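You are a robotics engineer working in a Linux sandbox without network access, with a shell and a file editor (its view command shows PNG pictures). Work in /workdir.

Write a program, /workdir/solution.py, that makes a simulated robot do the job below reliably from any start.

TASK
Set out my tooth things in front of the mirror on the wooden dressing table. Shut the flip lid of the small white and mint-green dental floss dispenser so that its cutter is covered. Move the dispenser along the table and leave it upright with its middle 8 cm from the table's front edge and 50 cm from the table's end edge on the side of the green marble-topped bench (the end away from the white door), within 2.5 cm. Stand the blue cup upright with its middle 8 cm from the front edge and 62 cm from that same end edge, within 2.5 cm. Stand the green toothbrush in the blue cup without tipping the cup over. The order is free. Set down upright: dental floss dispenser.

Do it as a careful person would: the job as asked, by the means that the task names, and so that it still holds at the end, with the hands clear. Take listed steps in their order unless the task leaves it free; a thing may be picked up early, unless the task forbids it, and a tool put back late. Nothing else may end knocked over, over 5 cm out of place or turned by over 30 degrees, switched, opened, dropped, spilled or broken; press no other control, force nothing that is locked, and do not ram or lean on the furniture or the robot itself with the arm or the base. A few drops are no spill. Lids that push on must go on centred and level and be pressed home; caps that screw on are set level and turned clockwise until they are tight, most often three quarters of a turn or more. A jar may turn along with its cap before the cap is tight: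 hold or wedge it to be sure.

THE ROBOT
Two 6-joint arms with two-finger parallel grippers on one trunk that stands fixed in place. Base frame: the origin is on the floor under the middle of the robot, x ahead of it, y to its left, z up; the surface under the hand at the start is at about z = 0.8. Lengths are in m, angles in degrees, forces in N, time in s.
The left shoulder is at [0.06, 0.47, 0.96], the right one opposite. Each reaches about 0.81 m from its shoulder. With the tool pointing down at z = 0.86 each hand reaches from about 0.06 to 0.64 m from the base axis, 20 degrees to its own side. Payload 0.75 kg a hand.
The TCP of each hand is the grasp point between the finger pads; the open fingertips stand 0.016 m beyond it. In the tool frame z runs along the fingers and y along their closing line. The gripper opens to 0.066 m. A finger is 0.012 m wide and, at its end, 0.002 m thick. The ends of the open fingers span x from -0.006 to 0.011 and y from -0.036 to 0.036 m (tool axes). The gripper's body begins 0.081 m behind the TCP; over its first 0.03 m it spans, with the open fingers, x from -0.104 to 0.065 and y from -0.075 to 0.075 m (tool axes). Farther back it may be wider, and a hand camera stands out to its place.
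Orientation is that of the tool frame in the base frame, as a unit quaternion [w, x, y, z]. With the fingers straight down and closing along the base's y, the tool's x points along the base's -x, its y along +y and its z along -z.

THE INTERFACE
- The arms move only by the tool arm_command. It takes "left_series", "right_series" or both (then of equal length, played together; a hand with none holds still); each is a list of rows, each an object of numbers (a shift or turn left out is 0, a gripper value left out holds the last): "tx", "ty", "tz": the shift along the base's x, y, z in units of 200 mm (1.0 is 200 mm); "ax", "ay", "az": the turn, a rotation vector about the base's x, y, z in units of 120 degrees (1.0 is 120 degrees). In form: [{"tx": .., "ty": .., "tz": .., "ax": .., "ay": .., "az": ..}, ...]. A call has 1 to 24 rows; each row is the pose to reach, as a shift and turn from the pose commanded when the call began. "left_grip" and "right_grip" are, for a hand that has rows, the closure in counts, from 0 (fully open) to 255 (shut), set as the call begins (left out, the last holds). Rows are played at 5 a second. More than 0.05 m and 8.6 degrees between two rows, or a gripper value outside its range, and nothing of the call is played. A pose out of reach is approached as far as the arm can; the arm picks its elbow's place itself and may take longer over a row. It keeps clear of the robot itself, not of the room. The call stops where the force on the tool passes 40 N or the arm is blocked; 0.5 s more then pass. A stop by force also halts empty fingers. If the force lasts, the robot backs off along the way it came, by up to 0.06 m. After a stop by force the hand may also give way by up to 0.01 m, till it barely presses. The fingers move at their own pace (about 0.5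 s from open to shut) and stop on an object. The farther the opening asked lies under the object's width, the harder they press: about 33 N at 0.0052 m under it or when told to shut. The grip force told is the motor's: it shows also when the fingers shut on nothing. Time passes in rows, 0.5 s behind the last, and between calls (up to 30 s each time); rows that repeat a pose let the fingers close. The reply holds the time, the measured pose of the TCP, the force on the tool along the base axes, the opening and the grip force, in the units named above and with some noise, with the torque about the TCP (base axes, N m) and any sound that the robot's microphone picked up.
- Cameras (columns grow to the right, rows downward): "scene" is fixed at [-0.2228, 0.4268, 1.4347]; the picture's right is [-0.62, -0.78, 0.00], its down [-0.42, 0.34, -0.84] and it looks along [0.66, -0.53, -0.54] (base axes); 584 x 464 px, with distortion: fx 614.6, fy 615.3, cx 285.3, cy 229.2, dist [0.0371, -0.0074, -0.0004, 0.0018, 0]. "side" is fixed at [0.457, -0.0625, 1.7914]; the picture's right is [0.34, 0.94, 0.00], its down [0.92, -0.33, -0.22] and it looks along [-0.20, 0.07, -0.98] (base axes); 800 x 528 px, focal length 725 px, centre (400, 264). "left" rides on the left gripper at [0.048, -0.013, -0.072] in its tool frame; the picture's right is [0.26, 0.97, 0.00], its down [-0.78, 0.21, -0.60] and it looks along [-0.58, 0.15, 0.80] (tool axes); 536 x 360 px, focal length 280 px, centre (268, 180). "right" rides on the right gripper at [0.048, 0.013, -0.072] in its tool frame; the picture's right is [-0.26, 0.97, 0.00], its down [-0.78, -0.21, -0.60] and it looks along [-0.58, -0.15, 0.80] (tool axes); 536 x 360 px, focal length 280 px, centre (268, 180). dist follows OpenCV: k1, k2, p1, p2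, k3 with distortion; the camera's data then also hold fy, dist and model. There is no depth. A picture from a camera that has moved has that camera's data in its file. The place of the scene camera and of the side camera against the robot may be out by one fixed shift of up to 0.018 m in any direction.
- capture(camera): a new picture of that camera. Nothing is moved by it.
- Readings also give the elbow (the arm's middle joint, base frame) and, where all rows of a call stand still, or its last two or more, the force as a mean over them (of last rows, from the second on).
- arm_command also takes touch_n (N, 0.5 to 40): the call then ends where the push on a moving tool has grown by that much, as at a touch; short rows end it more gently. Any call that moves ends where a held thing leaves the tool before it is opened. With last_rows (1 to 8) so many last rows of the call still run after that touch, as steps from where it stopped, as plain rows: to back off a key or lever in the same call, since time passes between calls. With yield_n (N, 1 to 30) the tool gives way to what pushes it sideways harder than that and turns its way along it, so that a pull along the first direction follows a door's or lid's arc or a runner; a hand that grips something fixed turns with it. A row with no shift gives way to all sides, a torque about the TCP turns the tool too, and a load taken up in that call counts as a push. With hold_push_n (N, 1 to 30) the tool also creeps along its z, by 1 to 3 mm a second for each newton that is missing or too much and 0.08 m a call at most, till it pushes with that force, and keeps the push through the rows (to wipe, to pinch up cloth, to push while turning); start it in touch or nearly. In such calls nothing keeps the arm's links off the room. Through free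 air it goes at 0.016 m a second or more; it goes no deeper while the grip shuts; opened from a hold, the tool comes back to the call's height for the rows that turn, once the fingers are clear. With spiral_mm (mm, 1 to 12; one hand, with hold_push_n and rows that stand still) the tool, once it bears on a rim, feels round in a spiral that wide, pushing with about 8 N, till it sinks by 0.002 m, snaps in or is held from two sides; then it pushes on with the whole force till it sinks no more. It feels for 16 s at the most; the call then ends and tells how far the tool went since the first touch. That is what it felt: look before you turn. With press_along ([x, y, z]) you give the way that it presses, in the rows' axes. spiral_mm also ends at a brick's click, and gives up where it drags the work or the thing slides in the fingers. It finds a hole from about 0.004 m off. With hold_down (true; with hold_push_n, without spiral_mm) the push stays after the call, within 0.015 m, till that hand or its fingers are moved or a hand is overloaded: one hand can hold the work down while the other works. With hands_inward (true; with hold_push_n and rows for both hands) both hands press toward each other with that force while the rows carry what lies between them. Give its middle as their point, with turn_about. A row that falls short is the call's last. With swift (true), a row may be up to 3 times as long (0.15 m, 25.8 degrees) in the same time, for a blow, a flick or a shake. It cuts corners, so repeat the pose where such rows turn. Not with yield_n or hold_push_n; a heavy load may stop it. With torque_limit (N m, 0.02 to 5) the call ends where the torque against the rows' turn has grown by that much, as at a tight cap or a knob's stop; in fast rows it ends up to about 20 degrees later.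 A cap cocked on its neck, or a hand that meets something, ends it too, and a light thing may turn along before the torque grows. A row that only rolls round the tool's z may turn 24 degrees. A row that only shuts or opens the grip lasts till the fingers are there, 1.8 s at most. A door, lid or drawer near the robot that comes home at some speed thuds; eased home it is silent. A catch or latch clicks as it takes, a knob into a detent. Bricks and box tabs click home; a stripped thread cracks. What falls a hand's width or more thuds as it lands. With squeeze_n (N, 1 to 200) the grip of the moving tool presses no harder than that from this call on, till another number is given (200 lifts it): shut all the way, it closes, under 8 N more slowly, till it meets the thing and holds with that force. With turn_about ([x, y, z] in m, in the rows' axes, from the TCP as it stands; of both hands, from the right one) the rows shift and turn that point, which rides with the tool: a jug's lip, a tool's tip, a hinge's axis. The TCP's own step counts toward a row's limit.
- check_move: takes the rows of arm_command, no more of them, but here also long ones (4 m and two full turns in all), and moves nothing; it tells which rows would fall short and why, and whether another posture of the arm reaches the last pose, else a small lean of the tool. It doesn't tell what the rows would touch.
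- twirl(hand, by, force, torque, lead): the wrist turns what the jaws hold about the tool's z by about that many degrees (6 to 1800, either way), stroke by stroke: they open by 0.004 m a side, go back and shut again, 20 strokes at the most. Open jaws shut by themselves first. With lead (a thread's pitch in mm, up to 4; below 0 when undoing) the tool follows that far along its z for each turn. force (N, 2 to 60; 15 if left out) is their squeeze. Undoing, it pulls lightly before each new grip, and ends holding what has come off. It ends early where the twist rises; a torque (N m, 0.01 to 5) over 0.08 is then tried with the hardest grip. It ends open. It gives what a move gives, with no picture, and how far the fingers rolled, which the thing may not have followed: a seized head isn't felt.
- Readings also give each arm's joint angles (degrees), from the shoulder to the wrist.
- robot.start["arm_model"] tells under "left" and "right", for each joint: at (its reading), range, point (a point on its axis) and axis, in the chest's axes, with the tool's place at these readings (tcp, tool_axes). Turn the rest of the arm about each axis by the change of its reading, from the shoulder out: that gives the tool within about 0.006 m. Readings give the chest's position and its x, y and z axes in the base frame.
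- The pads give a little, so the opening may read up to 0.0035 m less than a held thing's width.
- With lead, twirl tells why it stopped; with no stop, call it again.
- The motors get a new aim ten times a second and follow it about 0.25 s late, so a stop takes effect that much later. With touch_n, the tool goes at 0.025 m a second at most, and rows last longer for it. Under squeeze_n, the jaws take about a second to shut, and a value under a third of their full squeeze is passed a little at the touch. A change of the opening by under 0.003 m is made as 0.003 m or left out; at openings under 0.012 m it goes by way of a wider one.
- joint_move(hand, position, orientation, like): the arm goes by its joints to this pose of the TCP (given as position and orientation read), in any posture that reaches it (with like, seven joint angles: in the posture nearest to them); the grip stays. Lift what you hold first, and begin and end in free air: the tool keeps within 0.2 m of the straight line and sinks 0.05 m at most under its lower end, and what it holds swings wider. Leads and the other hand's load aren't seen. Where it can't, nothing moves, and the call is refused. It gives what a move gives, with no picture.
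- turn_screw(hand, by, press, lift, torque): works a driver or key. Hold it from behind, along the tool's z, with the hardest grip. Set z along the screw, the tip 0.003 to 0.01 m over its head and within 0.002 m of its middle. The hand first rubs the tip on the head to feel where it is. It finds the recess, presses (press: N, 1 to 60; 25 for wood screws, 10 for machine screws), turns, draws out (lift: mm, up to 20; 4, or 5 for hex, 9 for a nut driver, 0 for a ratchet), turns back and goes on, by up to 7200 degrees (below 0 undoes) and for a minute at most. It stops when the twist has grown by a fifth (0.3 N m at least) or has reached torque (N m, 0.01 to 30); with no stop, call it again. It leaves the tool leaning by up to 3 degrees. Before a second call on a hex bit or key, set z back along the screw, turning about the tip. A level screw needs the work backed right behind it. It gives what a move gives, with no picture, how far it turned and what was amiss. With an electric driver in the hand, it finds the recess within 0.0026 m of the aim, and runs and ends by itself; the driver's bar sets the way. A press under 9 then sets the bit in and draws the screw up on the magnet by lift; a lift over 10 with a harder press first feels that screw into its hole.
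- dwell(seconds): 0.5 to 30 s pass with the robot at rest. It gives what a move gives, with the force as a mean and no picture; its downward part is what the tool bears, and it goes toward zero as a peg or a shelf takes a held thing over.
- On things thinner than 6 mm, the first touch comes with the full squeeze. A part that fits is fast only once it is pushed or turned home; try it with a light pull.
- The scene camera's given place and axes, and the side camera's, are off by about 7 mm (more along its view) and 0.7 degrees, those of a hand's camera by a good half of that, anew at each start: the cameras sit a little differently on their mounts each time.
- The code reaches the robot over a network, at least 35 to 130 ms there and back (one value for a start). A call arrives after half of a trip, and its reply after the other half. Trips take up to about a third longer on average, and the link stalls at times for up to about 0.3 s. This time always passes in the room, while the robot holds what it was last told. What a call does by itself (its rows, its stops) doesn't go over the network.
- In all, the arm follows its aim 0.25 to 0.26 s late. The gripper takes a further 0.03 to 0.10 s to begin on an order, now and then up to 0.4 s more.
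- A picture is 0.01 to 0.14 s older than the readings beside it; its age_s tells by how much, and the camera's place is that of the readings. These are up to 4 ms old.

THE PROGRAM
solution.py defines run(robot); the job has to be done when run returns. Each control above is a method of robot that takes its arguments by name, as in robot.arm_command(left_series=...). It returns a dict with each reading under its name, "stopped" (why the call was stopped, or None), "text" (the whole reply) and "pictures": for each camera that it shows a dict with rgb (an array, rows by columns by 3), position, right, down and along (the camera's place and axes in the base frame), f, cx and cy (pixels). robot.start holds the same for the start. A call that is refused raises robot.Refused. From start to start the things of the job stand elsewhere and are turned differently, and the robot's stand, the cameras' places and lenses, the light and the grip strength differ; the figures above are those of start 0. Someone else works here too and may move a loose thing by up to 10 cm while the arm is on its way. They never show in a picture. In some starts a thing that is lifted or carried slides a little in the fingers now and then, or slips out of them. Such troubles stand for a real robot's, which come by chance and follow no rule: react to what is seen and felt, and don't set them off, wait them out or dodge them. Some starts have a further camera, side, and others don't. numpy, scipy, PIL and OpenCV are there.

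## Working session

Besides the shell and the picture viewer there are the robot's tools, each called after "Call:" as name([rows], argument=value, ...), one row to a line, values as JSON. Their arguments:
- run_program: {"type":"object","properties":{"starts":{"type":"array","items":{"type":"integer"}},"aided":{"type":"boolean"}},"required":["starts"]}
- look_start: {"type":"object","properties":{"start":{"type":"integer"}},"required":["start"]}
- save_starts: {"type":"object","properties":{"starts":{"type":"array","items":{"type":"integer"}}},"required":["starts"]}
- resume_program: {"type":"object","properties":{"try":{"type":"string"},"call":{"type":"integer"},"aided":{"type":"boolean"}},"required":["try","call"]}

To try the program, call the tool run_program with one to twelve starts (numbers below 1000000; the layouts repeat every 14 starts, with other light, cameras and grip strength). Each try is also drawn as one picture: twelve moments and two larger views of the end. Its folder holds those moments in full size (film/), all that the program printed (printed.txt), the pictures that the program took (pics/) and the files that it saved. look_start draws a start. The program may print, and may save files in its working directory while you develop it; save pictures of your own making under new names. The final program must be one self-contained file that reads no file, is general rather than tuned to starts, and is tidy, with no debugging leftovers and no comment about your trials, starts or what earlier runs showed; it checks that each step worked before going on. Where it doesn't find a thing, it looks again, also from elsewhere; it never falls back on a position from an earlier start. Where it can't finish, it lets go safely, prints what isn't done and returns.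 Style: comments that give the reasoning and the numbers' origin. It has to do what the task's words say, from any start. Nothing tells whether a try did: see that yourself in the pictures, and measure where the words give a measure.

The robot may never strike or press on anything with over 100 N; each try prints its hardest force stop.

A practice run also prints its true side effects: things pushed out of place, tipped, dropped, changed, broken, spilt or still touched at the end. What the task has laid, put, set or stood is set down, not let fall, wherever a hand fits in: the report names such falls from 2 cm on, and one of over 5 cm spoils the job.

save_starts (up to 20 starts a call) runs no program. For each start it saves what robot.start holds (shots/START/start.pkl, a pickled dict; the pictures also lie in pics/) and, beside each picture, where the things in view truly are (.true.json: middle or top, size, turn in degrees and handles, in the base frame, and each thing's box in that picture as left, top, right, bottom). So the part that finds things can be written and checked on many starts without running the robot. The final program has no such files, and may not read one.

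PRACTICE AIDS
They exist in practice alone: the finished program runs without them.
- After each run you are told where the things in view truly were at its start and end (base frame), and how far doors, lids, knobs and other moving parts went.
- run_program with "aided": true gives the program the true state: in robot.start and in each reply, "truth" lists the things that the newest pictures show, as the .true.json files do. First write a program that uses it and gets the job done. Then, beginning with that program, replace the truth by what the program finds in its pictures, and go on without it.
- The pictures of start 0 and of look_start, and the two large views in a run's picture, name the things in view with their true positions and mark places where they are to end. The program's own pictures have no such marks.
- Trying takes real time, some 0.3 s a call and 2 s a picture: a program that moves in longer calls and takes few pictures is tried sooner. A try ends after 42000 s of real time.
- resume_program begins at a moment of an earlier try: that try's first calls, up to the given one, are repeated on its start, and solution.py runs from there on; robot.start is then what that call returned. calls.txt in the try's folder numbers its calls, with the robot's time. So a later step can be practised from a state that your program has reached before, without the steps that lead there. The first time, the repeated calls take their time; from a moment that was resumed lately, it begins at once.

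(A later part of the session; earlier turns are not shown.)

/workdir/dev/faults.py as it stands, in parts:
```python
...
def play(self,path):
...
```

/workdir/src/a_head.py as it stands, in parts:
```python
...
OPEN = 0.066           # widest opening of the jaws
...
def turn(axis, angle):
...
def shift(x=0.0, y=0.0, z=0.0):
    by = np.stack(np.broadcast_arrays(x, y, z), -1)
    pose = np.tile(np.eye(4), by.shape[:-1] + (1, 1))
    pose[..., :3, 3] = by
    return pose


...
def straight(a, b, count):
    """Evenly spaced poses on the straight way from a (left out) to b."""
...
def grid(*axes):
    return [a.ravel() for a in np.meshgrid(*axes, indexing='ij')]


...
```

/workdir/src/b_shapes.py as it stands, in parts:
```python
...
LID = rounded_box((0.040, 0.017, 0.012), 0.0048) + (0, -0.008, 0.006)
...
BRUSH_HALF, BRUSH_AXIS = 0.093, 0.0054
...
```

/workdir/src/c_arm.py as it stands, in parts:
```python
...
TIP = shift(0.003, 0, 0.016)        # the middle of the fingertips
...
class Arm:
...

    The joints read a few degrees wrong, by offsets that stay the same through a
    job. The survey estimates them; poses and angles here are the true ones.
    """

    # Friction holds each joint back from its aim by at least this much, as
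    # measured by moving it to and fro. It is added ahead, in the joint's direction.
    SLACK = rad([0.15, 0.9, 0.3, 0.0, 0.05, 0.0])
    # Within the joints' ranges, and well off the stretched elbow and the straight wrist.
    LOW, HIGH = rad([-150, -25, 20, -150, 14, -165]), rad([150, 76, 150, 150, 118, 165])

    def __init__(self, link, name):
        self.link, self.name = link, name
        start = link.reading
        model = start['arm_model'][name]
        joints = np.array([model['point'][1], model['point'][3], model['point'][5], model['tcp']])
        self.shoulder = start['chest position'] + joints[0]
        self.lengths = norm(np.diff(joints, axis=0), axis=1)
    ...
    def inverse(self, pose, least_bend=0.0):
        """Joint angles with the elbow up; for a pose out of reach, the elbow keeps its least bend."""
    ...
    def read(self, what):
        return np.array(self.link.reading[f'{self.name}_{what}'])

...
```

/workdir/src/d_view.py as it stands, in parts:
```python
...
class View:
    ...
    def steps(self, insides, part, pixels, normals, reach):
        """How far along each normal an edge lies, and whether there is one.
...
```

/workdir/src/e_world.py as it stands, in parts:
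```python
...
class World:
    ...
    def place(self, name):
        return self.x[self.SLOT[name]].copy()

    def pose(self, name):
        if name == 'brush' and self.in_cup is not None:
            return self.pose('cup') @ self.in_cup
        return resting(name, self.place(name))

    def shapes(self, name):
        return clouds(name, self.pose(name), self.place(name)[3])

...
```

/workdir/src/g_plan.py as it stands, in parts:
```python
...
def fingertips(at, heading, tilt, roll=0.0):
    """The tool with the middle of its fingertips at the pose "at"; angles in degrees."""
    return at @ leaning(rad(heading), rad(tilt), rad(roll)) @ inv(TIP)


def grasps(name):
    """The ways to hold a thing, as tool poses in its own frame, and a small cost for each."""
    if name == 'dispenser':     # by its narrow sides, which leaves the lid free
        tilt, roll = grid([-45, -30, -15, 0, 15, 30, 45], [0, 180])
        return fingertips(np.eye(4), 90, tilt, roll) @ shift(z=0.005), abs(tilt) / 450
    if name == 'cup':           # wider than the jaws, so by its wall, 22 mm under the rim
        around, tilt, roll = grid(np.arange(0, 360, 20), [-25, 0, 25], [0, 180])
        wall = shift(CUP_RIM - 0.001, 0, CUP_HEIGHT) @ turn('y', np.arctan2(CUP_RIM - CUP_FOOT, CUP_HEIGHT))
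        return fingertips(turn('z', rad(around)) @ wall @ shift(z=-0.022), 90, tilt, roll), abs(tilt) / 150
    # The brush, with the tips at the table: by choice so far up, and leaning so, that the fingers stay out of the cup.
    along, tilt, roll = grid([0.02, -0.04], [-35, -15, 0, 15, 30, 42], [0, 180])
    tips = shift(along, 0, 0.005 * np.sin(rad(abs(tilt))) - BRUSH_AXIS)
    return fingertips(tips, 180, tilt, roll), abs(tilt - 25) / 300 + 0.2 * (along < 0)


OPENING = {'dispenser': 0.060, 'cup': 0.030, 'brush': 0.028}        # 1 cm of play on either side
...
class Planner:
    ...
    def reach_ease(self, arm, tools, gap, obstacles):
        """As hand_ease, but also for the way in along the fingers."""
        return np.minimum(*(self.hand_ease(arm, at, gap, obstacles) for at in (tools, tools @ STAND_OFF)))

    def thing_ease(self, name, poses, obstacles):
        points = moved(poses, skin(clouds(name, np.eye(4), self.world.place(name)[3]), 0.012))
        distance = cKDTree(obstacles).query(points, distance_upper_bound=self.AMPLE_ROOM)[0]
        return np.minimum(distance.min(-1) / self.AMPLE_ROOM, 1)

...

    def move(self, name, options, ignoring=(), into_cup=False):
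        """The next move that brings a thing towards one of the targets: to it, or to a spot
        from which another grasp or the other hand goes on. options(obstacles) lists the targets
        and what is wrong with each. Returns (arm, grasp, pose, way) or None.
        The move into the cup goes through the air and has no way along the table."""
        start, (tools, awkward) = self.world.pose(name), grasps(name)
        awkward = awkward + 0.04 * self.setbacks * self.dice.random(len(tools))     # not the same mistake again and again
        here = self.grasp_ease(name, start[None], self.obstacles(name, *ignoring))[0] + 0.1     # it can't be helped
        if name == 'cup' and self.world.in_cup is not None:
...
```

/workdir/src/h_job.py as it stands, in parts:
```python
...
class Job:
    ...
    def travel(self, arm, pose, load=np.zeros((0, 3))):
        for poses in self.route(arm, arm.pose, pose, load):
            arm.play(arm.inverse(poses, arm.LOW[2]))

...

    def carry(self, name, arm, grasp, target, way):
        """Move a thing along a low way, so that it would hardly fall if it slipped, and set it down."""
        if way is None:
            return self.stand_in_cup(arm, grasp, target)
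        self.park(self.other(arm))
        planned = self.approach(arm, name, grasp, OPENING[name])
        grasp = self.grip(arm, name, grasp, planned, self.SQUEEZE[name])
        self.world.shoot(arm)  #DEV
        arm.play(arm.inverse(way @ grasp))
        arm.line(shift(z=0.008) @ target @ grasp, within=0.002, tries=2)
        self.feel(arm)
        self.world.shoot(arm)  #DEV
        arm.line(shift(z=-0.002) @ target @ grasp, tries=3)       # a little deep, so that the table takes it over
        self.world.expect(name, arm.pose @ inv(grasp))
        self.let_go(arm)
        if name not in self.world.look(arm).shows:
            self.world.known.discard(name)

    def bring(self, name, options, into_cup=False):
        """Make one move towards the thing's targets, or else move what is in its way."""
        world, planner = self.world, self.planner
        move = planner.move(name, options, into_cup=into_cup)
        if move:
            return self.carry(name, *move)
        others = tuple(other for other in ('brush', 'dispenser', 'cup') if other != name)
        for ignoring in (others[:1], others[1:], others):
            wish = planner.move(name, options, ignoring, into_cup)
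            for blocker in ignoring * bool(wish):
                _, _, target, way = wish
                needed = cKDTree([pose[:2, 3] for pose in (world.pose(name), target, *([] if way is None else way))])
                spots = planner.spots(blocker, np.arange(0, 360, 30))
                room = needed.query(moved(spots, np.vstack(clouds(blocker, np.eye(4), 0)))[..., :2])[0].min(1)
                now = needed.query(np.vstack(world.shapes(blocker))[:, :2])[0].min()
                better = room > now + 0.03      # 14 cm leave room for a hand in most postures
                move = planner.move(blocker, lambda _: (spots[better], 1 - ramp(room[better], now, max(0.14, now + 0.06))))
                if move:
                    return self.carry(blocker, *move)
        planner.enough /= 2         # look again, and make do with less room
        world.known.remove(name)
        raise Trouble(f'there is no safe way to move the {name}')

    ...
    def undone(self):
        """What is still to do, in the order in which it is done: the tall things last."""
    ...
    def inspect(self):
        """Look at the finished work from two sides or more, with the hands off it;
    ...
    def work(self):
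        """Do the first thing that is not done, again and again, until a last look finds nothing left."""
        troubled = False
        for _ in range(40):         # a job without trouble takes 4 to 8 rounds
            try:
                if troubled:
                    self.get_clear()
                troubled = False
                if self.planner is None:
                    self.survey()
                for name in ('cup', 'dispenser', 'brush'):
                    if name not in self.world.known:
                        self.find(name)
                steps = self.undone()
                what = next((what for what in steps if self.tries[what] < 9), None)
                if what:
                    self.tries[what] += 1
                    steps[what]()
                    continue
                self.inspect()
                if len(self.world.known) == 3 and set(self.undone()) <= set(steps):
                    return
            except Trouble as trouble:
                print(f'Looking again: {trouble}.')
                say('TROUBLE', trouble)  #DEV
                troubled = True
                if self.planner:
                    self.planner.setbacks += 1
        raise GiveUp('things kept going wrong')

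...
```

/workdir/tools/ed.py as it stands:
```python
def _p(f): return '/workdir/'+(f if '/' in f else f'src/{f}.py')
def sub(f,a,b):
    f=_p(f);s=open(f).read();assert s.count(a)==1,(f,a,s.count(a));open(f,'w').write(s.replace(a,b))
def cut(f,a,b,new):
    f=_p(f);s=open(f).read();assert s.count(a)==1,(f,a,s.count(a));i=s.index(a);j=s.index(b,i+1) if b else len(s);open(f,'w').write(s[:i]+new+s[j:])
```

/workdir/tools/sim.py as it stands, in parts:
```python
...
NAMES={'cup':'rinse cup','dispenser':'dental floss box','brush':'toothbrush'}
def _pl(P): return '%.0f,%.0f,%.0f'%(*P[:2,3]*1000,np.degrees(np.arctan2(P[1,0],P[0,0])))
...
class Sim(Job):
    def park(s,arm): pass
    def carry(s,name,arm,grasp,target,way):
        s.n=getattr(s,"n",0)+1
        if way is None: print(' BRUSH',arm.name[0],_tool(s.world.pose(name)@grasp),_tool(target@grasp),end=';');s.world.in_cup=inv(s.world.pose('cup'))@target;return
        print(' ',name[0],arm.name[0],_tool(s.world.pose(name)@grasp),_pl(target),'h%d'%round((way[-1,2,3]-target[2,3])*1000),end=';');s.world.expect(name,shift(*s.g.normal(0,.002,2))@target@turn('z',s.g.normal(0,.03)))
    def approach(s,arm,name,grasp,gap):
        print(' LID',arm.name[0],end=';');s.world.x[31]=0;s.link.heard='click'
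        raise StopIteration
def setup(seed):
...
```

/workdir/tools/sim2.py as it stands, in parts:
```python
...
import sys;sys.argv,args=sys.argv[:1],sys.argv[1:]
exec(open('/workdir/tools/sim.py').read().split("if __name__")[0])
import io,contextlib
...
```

```bash
cd /workdir; cat > /tmp/e.py <<'E'
exec(open('/workdir/tools/ed.py').read())
sub('c_arm','''    # Within the joints' ranges, and well off the stretched elbow and the straight wrist.
    LOW, HIGH = rad([-150, -25, 20, -150, 14, -165])''','''    # Within the joints' ranges, and well off the straight wrist and the stretched elbow.
    # Within some 35 degrees of that, the joints' friction alone can read as the 40 N that stop the arm.
    LOW, HIGH = rad([-150, -25, 28, -150, 14, -165])''')
sub('h_job','''            arm.play(arm.inverse(poses, arm.LOW[2]))''','''            arm.play(arm.inverse(poses, arm.LOW[2] + rad(12)))''')
sub('g_plan','''    # The brush, with the tips at the table: by choice so far up, and leaning so, that the fingers stay out of the cup.
    along, tilt, roll = grid([0.02, -0.04], [-35, -15, 0, 15, 30, 42], [0, 180])
    tips = shift(along, 0, 0.005 * np.sin(rad(abs(tilt))) - BRUSH_AXIS)
    return fingertips(tips, 180, tilt, roll), abs(tilt - 25) / 300 + 0.2 * (along < 0)
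''','''    # The brush: by choice so far up, and leaning so, that the fingers stay out of the cup.
    along, tilt, roll = grid([0.02, -0.04], [-35, -15, 0, 15, 30, 42], [0, 180])
    return shift(along) @ astride_brush(tilt, roll), abs(tilt - 25) / 300 + 0.2 * (along < 0)
''')
sub('g_plan','''def grasps(name):''','''def astride_brush(tilt, roll):
    """The tool across the middle of the lying brush, with the fingertips' lower corners on the table."""
    return fingertips(shift(z=0.005 * np.sin(rad(abs(tilt))) - BRUSH_AXIS), 180, tilt, roll)


def grasps(name):''')
sub('g_plan','''    def move(self, name, options''','''    def rake(self):
        """A move for a brush that lies so close along the mirror that the hand has no room over it.
        Wide open and 2 cm off centre, the hand reaches less far, and its far finger draws the brush out."""
        start, obstacles = self.world.pose('brush'), self.obstacles('brush')
        along, aside, skew, tilt, roll, pull = grid([0.02, -0.01, -0.04, -0.07], [-0.02, 0.02], [-20, -10, 0, 10, 20],
                                                    [-42, -20, 0, 20, 42], [0, 180], [0.01, 0.04])
        tools = shift(along, aside) @ turn('z', rad(skew)) @ astride_brush(tilt, roll)
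        targets = start @ shift(y=np.sign(aside) * pull)
        drawn_out = targets @ shift(along, aside) @ turn('z', rad(skew)) @ shift(-along)
        # Only the handle's side of the jaws counts: the short end may brush what it lay against.
        room = self.thing_ease('brush', drawn_out, obstacles)
        ease = np.array([np.minimum.reduce([self.reach_ease(arm, start @ tools, OPEN, obstacles) + 0.1, room,
                                            self.reach_ease(arm, targets @ tools, OPENING['brush'], obstacles)])
                         for arm in self.arms])
        score = np.minimum(ease, 0.6) + 5 * pull - abs(skew) / 200 + 0.04 * self.setbacks * self.dice.random(len(tools))
        a, i = np.unravel_index(np.where(ease > self.enough, score, -9).argmax(), ease.shape)
        if ease[a, i] <= self.enough:
            return None
        return self.arms[a], tools[i], targets[i], shift(z=0.006) @ straight(start, targets[i], 3)

    def move(self, name, options''')
sub('g_plan','''        # Only the handle's side of the jaws counts: the short end may brush what it lay against.
''','')
sub('h_job','def carry(self, name, arm, grasp, target, way):','def carry(self, name, arm, grasp, target, way, gap=None):')
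sub('h_job','planned = self.approach(arm, name, grasp, OPENING[name])','planned = self.approach(arm, name, grasp, gap or OPENING[name])')
sub('h_job','''        others = tuple(other''','''        move = name == 'brush' and planner.rake()
        others = tuple(other''') if 0 else None
sub('h_job','''        planner.enough /= 2 ''','''        move = planner.rake() if name == 'brush' else None
        if move:
            return self.carry(name, *move, gap=OPEN)
        planner.enough /= 2 ''')
sub('h_job','''                    steps[what]()
                    continue
                self.inspect()
                if len(self.world.known) == 3 and set(self.undone()) <= set(steps):
                    return
''','''                    steps[what]()
                elif steps:
                    break
                else:
                    self.inspect()
                    if not self.undone():
                        return
''')
s=open('/workdir/tools/sim.py').read().replace('def carry(s,name,arm,grasp,target,way):','''def event(s,name):
        s.k=getattr(s,'k',-1)-1
        if s.k!=0: return
        W=s.world;p=W.place(name);g=s.g
        for _ in range(200):
            a=g.normal(0,.7) if g.random()<.6 else g.uniform(0,6.28);W.x[W.SLOT[name]]=p+np.r_[g.uniform(.06,.1)*np.array([np.cos(a),np.sin(a)]),g.normal(0,.05),0,0]
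            if s.planner.thing_ease(name,W.pose(name)[None],s.planner.obstacles(name))[0]>.3 and np.vstack(W.shapes(name))[:,0].min()>s.planner.front+.005: break
        else: W.x[W.SLOT[name]]=p
        print(' MOVED',name[0],_pl(shift(-s.planner.front)@W.pose(name)),end=';');raise StopIteration
    def carry(s,name,arm,grasp,target,way,gap=None):
        s.event(name)
        if gap: print(' RAKE',end='');t=(grasp@TIP)[:3,3];y=grasp[:3,1]*np.sign(grasp[1,1]);target=target@shift(t[0],t[1])@turn('z',-np.arctan2(y[0],y[1]))@shift(-t[0])''').replace("        print(' LID'","        s.event(name);print(' LID'")
open('/workdir/tools/sim.py','w').write(s)
E
python3 /tmp/e.py; cat > tools/sim3.py <<'E'
# offline planning with a thing moved just as the hand comes for it
import sys;sys.argv,args=sys.argv[:1],sys.argv[1:]
exec(open('/workdir/tools/sim.py').read().split("if __name__")[0])
import io,contextlib
for seed in (range(int(args[0]),int(args[1])) if len(args)==2 else map(int,args)):
    with contextlib.redirect_stdout(io.StringIO()): J=setup(seed%14)
    J.g=np.random.default_rng(seed);J.k=J.g.choice([1,2,3,4,4,4,5]);print(seed,end=':');t=time.time()
    for _ in range(14):
        try:
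            if not J.undone(): break
            next(iter(J.undone().values()))()
        except StopIteration: pass
        except Trouble as x: print('  FAIL',str(x)[-6:],end=';');J.world.known|=set(NAMES);J.planner.setbacks+=1
    else: print(' FAIL loop',end='')
    print(' %.0fs'%(time.time()-t),flush=True)
E
export OMP_NUM_THREADS=1 OPENBLAS_NUM_THREADS=1; (timeout 560 python3 tools/sim3.py 0 150 > /tmp/s0.txt 2>&1 &  timeout 560 python3 tools/sim3.py 150 300 > /tmp/s1.txt 2>&1; wait); cat /tmp/s0.txt /tmp/s1.txt | wc -l; cat /tmp/s0.txt /tmp/s1.txt | grep -c MOVED;  grep -h -e FAIL -e RAKE -e Error /tmp/s0.txt /tmp/s1.txt | sed 's/:.*MOVED/ MOVED/' | cut -c1-200
```

```text
159
151
2 MOVED b 254,131,95; RAKE  b l -85/20 468,126,95 h6; BRUSH l -87/30 15/38; 5s
4 MOVED d 212,-114,-0;  FAIL penser;  FAIL penser;  d r 90/30 346,110,15 h28;  c r 80/4 346,-10,0 h14; BRUSH l 79/15 -90/53; 9s
6 MOVED b 261,80,97; RAKE  b l -73/20 472,74,107 h6; BRUSH l -73/30 -30/38; 6s
44 MOVED b 251,136,94; RAKE  b l -86/0 465,131,94 h6; BRUSH l -85/30 15/38; 5s
53 MOVED b 264,82,-113; RAKE  b l 47/42 451,118,-133 h6; BRUSH l 47/15 -105/53; 5s
58 MOVED b 262,85,91; RAKE  b l -69/42 483,85,111 h6; BRUSH l -70/30 15/38; 5s
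158 MOVED d 240,28,2;  FAIL penser;  FAIL penser;  d l -88/30 446,0,0 h28; LID r;  d l -92/30 346,110,0 h14;  c r 80/4 346,-10,0 h14; BRUSH l 79/15 -90/53; 10s
165 MOVED b 271,81,-112; RAKE  b l 48/42 458,117,-132 h6; BRUSH l 48/15 -105/53; 5s
172 MOVED d 267,1,0;  FAIL penser;  FAIL penser;  FAIL penser;  FAIL penser;  FAIL penser;  FAIL penser;  FAIL penser;  FAIL penser;  FAIL penser;  FAIL penser;  FAIL penser; FAIL loop 13s
215 MOVED b 266,134,-84; RAKE  b l -74/42 473,126,-74 h6; BRUSH l 109/0 -120/68; 6s
228 MOVED d 260,25,-2;  FAIL penser;  FAIL penser;  FAIL penser;  FAIL penser;  FAIL penser;  FAIL penser;  FAIL penser;  FAIL penser;  FAIL penser;  FAIL penser; FAIL loop 6s
```

```bash
cd /workdir; ls; ls src tools; wc -l src/*; cat src/g_plan*
```

```text
dev
pics
runs
shots
solution.py
src
start0
tools
view
src:
a_head.py
b_shapes.py
c_arm.py
d_view.py
e_world.py
f_table.py
g_plan.py
h_job.py

tools:
aims.py
camerr.py
cmap.py
col2.py
colstat.py
crops.py
ed.py
final.sh
fing.py
fingfit.py
mk.sh
mont.py
mounts.py
reg.py
replay.py
show.sh
sim.py
sim2.py
sim3.py
slips.py
t1.py
t2.py
t3.py
t4.py
t5.py
t6.py
t7.py
t8.py
t9.py
tb.py
track.py
truth.py
v.py
  109 src/a_head.py
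   65 src/b_shapes.py
  164 src/c_arm.py
  204 src/d_view.py
  226 src/e_world.py
   43 src/f_table.py
  210 src/g_plan.py
  471 src/h_job.py
 1492 total
# ---------------------------------------------------------------- planning

def fingertips(at, heading, tilt, roll=0.0):
    """The tool with the middle of its fingertips at the pose "at"; angles in degrees."""
    return at @ leaning(rad(heading), rad(tilt), rad(roll)) @ inv(TIP)


def astride_brush(tilt, roll):
    """The tool across the middle of the lying brush, with the fingertips' lower corners on the table."""
    return fingertips(shift(z=0.005 * np.sin(rad(abs(tilt))) - BRUSH_AXIS), 180, tilt, roll)


def grasps(name):
    """The ways to hold a thing, as tool poses in its own frame, and a small cost for each."""
    if name == 'dispenser':     # by its narrow sides, which leaves the lid free
        tilt, roll = grid([-45, -30, -15, 0, 15, 30, 45], [0, 180])
        return fingertips(np.eye(4), 90, tilt, roll) @ shift(z=0.005), abs(tilt) / 450
    if name == 'cup':           # wider than the jaws, so by its wall, 22 mm under the rim
        around, tilt, roll = grid(np.arange(0, 360, 20), [-25, 0, 25], [0, 180])
        wall = shift(CUP_RIM - 0.001, 0, CUP_HEIGHT) @ turn('y', np.arctan2(CUP_RIM - CUP_FOOT, CUP_HEIGHT))
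        return fingertips(turn('z', rad(around)) @ wall @ shift(z=-0.022), 90, tilt, roll), abs(tilt) / 150
    # The brush: by choice so far up, and leaning so, that the fingers stay out of the cup.
    along, tilt, roll = grid([0.02, -0.04], [-35, -15, 0, 15, 30, 42], [0, 180])
    return shift(along) @ astride_brush(tilt, roll), abs(tilt - 25) / 300 + 0.2 * (along < 0)


OPENING = {'dispenser': 0.060, 'cup': 0.030, 'brush': 0.028}        # 1 cm of play on either side
STAND_OFF = shift(z=-0.06)      # from here the hand camera has the thing close and between the fingers
HOVER = shift(z=CUP_HEIGHT + 0.008)     # lifts the brush's tail from the cup's bottom to 17 mm over its rim

# The lid is far stiffer than the dispenser is heavy. So one hand holds the body
# from the front while the other's shut fingertips roll the lid over from behind.
# Both lean so far that the motor blocks pass, and no farther, for the cameras' sake.
HOLD = fingertips(np.eye(4), 90, 48) @ shift(z=0.005)
# The fingertips' way round the hinge (back, up), which keeps them on the lid's top near its free edge.
SWEEP = np.array([(0.028, 0.0), (0.017, 0.0), (0.0135, 0.0055), (0.0065, 0.0135), (-0.003, 0.019), (-0.0145, 0.0205)])
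PUSH = fingertips(HINGE @ shift(0, *SWEEP.T), -90, 58)

CELL, FIELD_LOW, FIELD_SIZE = 0.003, np.array([-0.135, -0.105, -0.25]), np.array([78, 71, 100])


def field_cells(points):
    return tuple(np.moveaxis(np.clip((points - FIELD_LOW) / CELL + 0.5, 0, FIELD_SIZE - 1).astype(int), -1, 0))


@lru_cache
def hand_field(gap):
    """The distance to the hand, on a grid that reaches 3 cm beyond it in the tool frame."""
    empty = np.ones(FIELD_SIZE, bool)
    empty[field_cells(skin(hand_shapes(gap), CELL / 2))] = False
    return distance_transform_edt(empty) * CELL


class Planner:
    """Rates poses and ways by their "ease": 1 with ample room and joint travel
    to spare, 0 at a touch or at a joint's bound."""

    AMPLE_ROOM, AMPLE_ANGLE = 0.02, rad(20)
    GOOD = 0.8
    NEAR, DEEP = 0.15, 0.32     # the hands stay off the robot's own foot, and short of the mirror

    def __init__(self, world, front, clutter):
        self.world, self.arms, self.front, self.clutter = world, world.arms, front, clutter
        self.enough = 0.3       # 6 mm, twice what the hand's place is in doubt by
        self.setbacks, self.dice = 0, np.random.default_rng(0)

    def obstacles(self, *without):
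        things = [skin(self.world.shapes(name), 0.007) for name in sorted(self.world.known) if name not in without]
        return np.vstack([self.clutter] + things)

    def hand_ease(self, arm, tools, gap, obstacles):
        palm = moved(tools, np.vstack(PALM))
        room = np.minimum.reduce([palm[..., 2] - TABLE, palm[..., 0] - self.NEAR, self.front + self.DEEP - palm[..., 0]])
        ease = np.minimum(arm.leeway(arm.inverse(tools)) / self.AMPLE_ANGLE, room.min(-1) / self.AMPLE_ROOM)
        ease -= moved(tools, np.vstack(both_fingers(FINGER, gap)))[..., 2].min(-1) < TABLE - 0.003
        flat, tools = np.minimum(ease, 1).ravel(), tools.reshape(-1, 4, 4)
        hopeful = np.flatnonzero(flat > 0)
        for some in np.array_split(hopeful, len(hopeful) // 100 + 1) * (len(hopeful) > 0):
            middles = tools[some, :3, 3] - 0.1 * tools[some, :3, 2]     # all of the hand is within 0.13 m of these
            close = ((obstacles > middles.min(0) - 0.15) & (obstacles < middles.max(0) + 0.15)).all(1)
            distance = hand_field(gap)[field_cells(moved(inv(tools[some]), obstacles[close]))].min(1, initial=1)
            flat[some] = np.minimum(flat[some], distance / self.AMPLE_ROOM)
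        return flat.reshape(ease.shape)

    def reach_ease(self, arm, tools, gap, obstacles):
        """As hand_ease, but also for the way in along the fingers."""
        return np.minimum(*(self.hand_ease(arm, at, gap, obstacles) for at in (tools, tools @ STAND_OFF)))

    def thing_ease(self, name, poses, obstacles):
        points = moved(poses, skin(clouds(name, np.eye(4), self.world.place(name)[3]), 0.012))
        distance = cKDTree(obstacles).query(points, distance_upper_bound=self.AMPLE_ROOM)[0]
        return np.minimum(distance.min(-1) / self.AMPLE_ROOM, 1)

    def grasp_ease(self, name, poses, obstacles):
        """Indexed by pose, arm and grasp."""
        tools = poses[:, None] @ grasps(name)[0]
        return np.stack([self.reach_ease(arm, tools, OPENING[name], obstacles) for arm in self.arms], 1)

    def lid_ease(self, poses, obstacles):
        """For shutting the lid; indexed by the dispenser's pose and the arm that holds it."""
        hold = [self.reach_ease(arm, poses @ HOLD, OPENING['dispenser'], obstacles) for arm in self.arms]
        push = [self.reach_ease(arm, poses[:, None] @ PUSH[[0, -1]], 0.0, obstacles).min(1) for arm in self.arms]
        return np.minimum(hold, push[::-1]).T

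    def spots(self, name, yaws):
        """Poses all over the free middle of the table, well in from its edge."""
        poses = upright(name, *grid(self.front + np.arange(0.06, 0.22, 0.03), np.arange(-0.24, 0.28, 0.04), rad(yaws)))
        return poses[moved(poses, np.vstack(clouds(name, np.eye(4), 0)))[..., 0].min(1) > self.front + 0.025]

    def way(self, name, arm, grasp, start, target, obstacles):
        """The easiest low way for a thing between two poses on the table: straight or bowed
        round what stands between, and over it only at need. Returns its ease, cost and poses."""
        by, about = between(start, target)
        height, bow = grid([0.014, 0.028, 0.1], [0, 0.03, -0.03, 0.06, -0.06, 0.1, -0.1])
        count = int(max(norm(by) / 0.02, norm(about) / rad(12), 5)) + 1
        level = np.concatenate([start[None], straight(start, target, count)])
        aside = bow[:, None] * np.sin(np.linspace(0, np.pi, count + 1)) / max(norm(by), 0.05)
        lowest = moved(level, np.vstack(clouds(name, np.eye(4), self.world.place(name)[3])))[..., 2].min(1)
        poses = shift(-by[1] * aside, by[0] * aside, height[:, None] + TABLE - lowest) @ level
        # At either end the thing may stand close by another, so only the way between counts in full.
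        ease = np.minimum.reduce([self.hand_ease(arm, poses @ grasp, OPENING[name], obstacles),
                                  self.thing_ease(name, poses, obstacles),
                                  (poses[..., 0, 3] - min(self.front + 0.04, start[0, 3])) / self.AMPLE_ROOM + 1])[:, 1:-1].min(1)
        cost = np.where(height > 0.05, 0.8, 5 * height) + abs(bow)
        best = np.argmax(np.where(ease > self.enough, np.minimum(ease, self.GOOD) - cost, -9))
        return ease[best], cost[best], poses[best]

    def rake(self):
        """A move for a brush that lies so close along the mirror that the hand has no room over it.
        Wide open and 2 cm off centre, the hand reaches less far, and its far finger draws the brush out."""
        start, obstacles = self.world.pose('brush'), self.obstacles('brush')
        along, aside, skew, tilt, roll, pull = grid([0.02, -0.01, -0.04, -0.07], [-0.02, 0.02], [-20, -10, 0, 10, 20],
                                                    [-42, -20, 0, 20, 42], [0, 180], [0.01, 0.04])
        tools = shift(along, aside) @ turn('z', rad(skew)) @ astride_brush(tilt, roll)
        targets = start @ shift(y=np.sign(aside) * pull)
        drawn_out = targets @ shift(along, aside) @ turn('z', rad(skew)) @ shift(-along)
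        room = self.thing_ease('brush', drawn_out, obstacles)
        ease = np.array([np.minimum.reduce([self.reach_ease(arm, start @ tools, OPEN, obstacles) + 0.1, room,
                                            self.reach_ease(arm, targets @ tools, OPENING['brush'], obstacles)])
                         for arm in self.arms])
        score = np.minimum(ease, 0.6) + 5 * pull - abs(skew) / 200 + 0.04 * self.setbacks * self.dice.random(len(tools))
        a, i = np.unravel_index(np.where(ease > self.enough, score, -9).argmax(), ease.shape)
        if ease[a, i] <= self.enough:
            return None
        return self.arms[a], tools[i], targets[i], shift(z=0.006) @ straight(start, targets[i], 3)

    def move(self, name, options, ignoring=(), into_cup=False):
        """The next move that brings a thing towards one of the targets: to it, or to a spot
        from which another grasp or the other hand goes on. options(obstacles) lists the targets
        and what is wrong with each. Returns (arm, grasp, pose, way) or None.
        The move into the cup goes through the air and has no way along the table."""
        start, (tools, awkward) = self.world.pose(name), grasps(name)
        awkward = awkward + 0.04 * self.setbacks * self.dice.random(len(tools))     # not the same mistake again and again
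        here = self.grasp_ease(name, start[None], self.obstacles(name, *ignoring))[0] + 0.1     # it can't be helped
        if name == 'cup' and self.world.in_cup is not None:
            ignoring += ('brush',)
        obstacles = self.obstacles(name, *ignoring)
        targets, drawback = options(obstacles)
        if not len(targets) or here.max() <= self.enough:
            return None

        def rated(ease):
            return np.where(ease > self.enough, np.minimum(ease, self.GOOD), -np.inf)

        def at(poses):
            room = self.thing_ease(name, poses, obstacles)[:, None, None]
            return rated(np.minimum(self.grasp_ease(name, poses, obstacles), room))

        def search(start, poses, ease, cost, trials, then=lambda i: 0):
            """The best score and move. Finding a way takes time, so only the most promising are tried."""
            swing = Rotation.from_matrix(poses[:, :3, :3] @ start[:3, :3].T).magnitude()
            cost = cost + 0.4 * norm(poses[:, :3, 3] - start[:3, 3], axis=1) + 0.04 * swing
            score, best, best_score = ease - awkward - cost[:, None, None], None, -np.inf
            for _ in range(trials):
                i, a, g = np.unravel_index(score.argmax(), score.shape)
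                if score[i, a, g] <= best_score + 0.08:
                    break
                room, detour, way = 1, 0, None
                if not into_cup or i >= len(targets):
                    room, detour, way = self.way(name, self.arms[a], tools[g], start, poses[i], obstacles)
                total = score[i, a, g] - detour - max(ease[i, a, g] - room, 0)
                if room > self.enough and total > best_score:
                    total += then(i)
                    if total > best_score:
                        best, best_score = (self.arms[a], tools[g], poses[i], way), total
                    else:
                        score[i] = -np.inf
                score[i, a] -= 0.1
                score[i, a, g] = -np.inf
            return best_score, best

        if into_cup:
            there = rated(np.minimum(*(self.grasp_ease(name, poses, obstacles) for poses in (targets, HOVER @ targets))))
        else:
            there = at(targets)
        spots = self.spots(name, np.arange(0, 360, 180 if name == 'cup' else 30))
        spots = spots[(norm(spots[:, :3, 3] - start[:3, 3], axis=1) > 0.015) | (spots[:, :3, 0] @ start[:3, 0] < 0.95)]
        halfway = at(spots)
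        hoped = np.minimum(halfway, (there - drawback[:, None, None]).max(0)).max((1, 2))

        @lru_cache
        def second_leg(i):
            """How much worse than hoped it goes on from a spot."""
            i -= len(targets)
            return 0 if i < 0 else search(spots[i], targets, np.minimum(halfway[i], there), drawback, 6)[0] - hoped[i]

        return search(start, np.concatenate([targets, spots]), np.minimum(rated(here), np.concatenate([there, halfway])),
                      np.r_[drawback, 0.5 + self.GOOD - hoped], 40, second_leg)[1]
```

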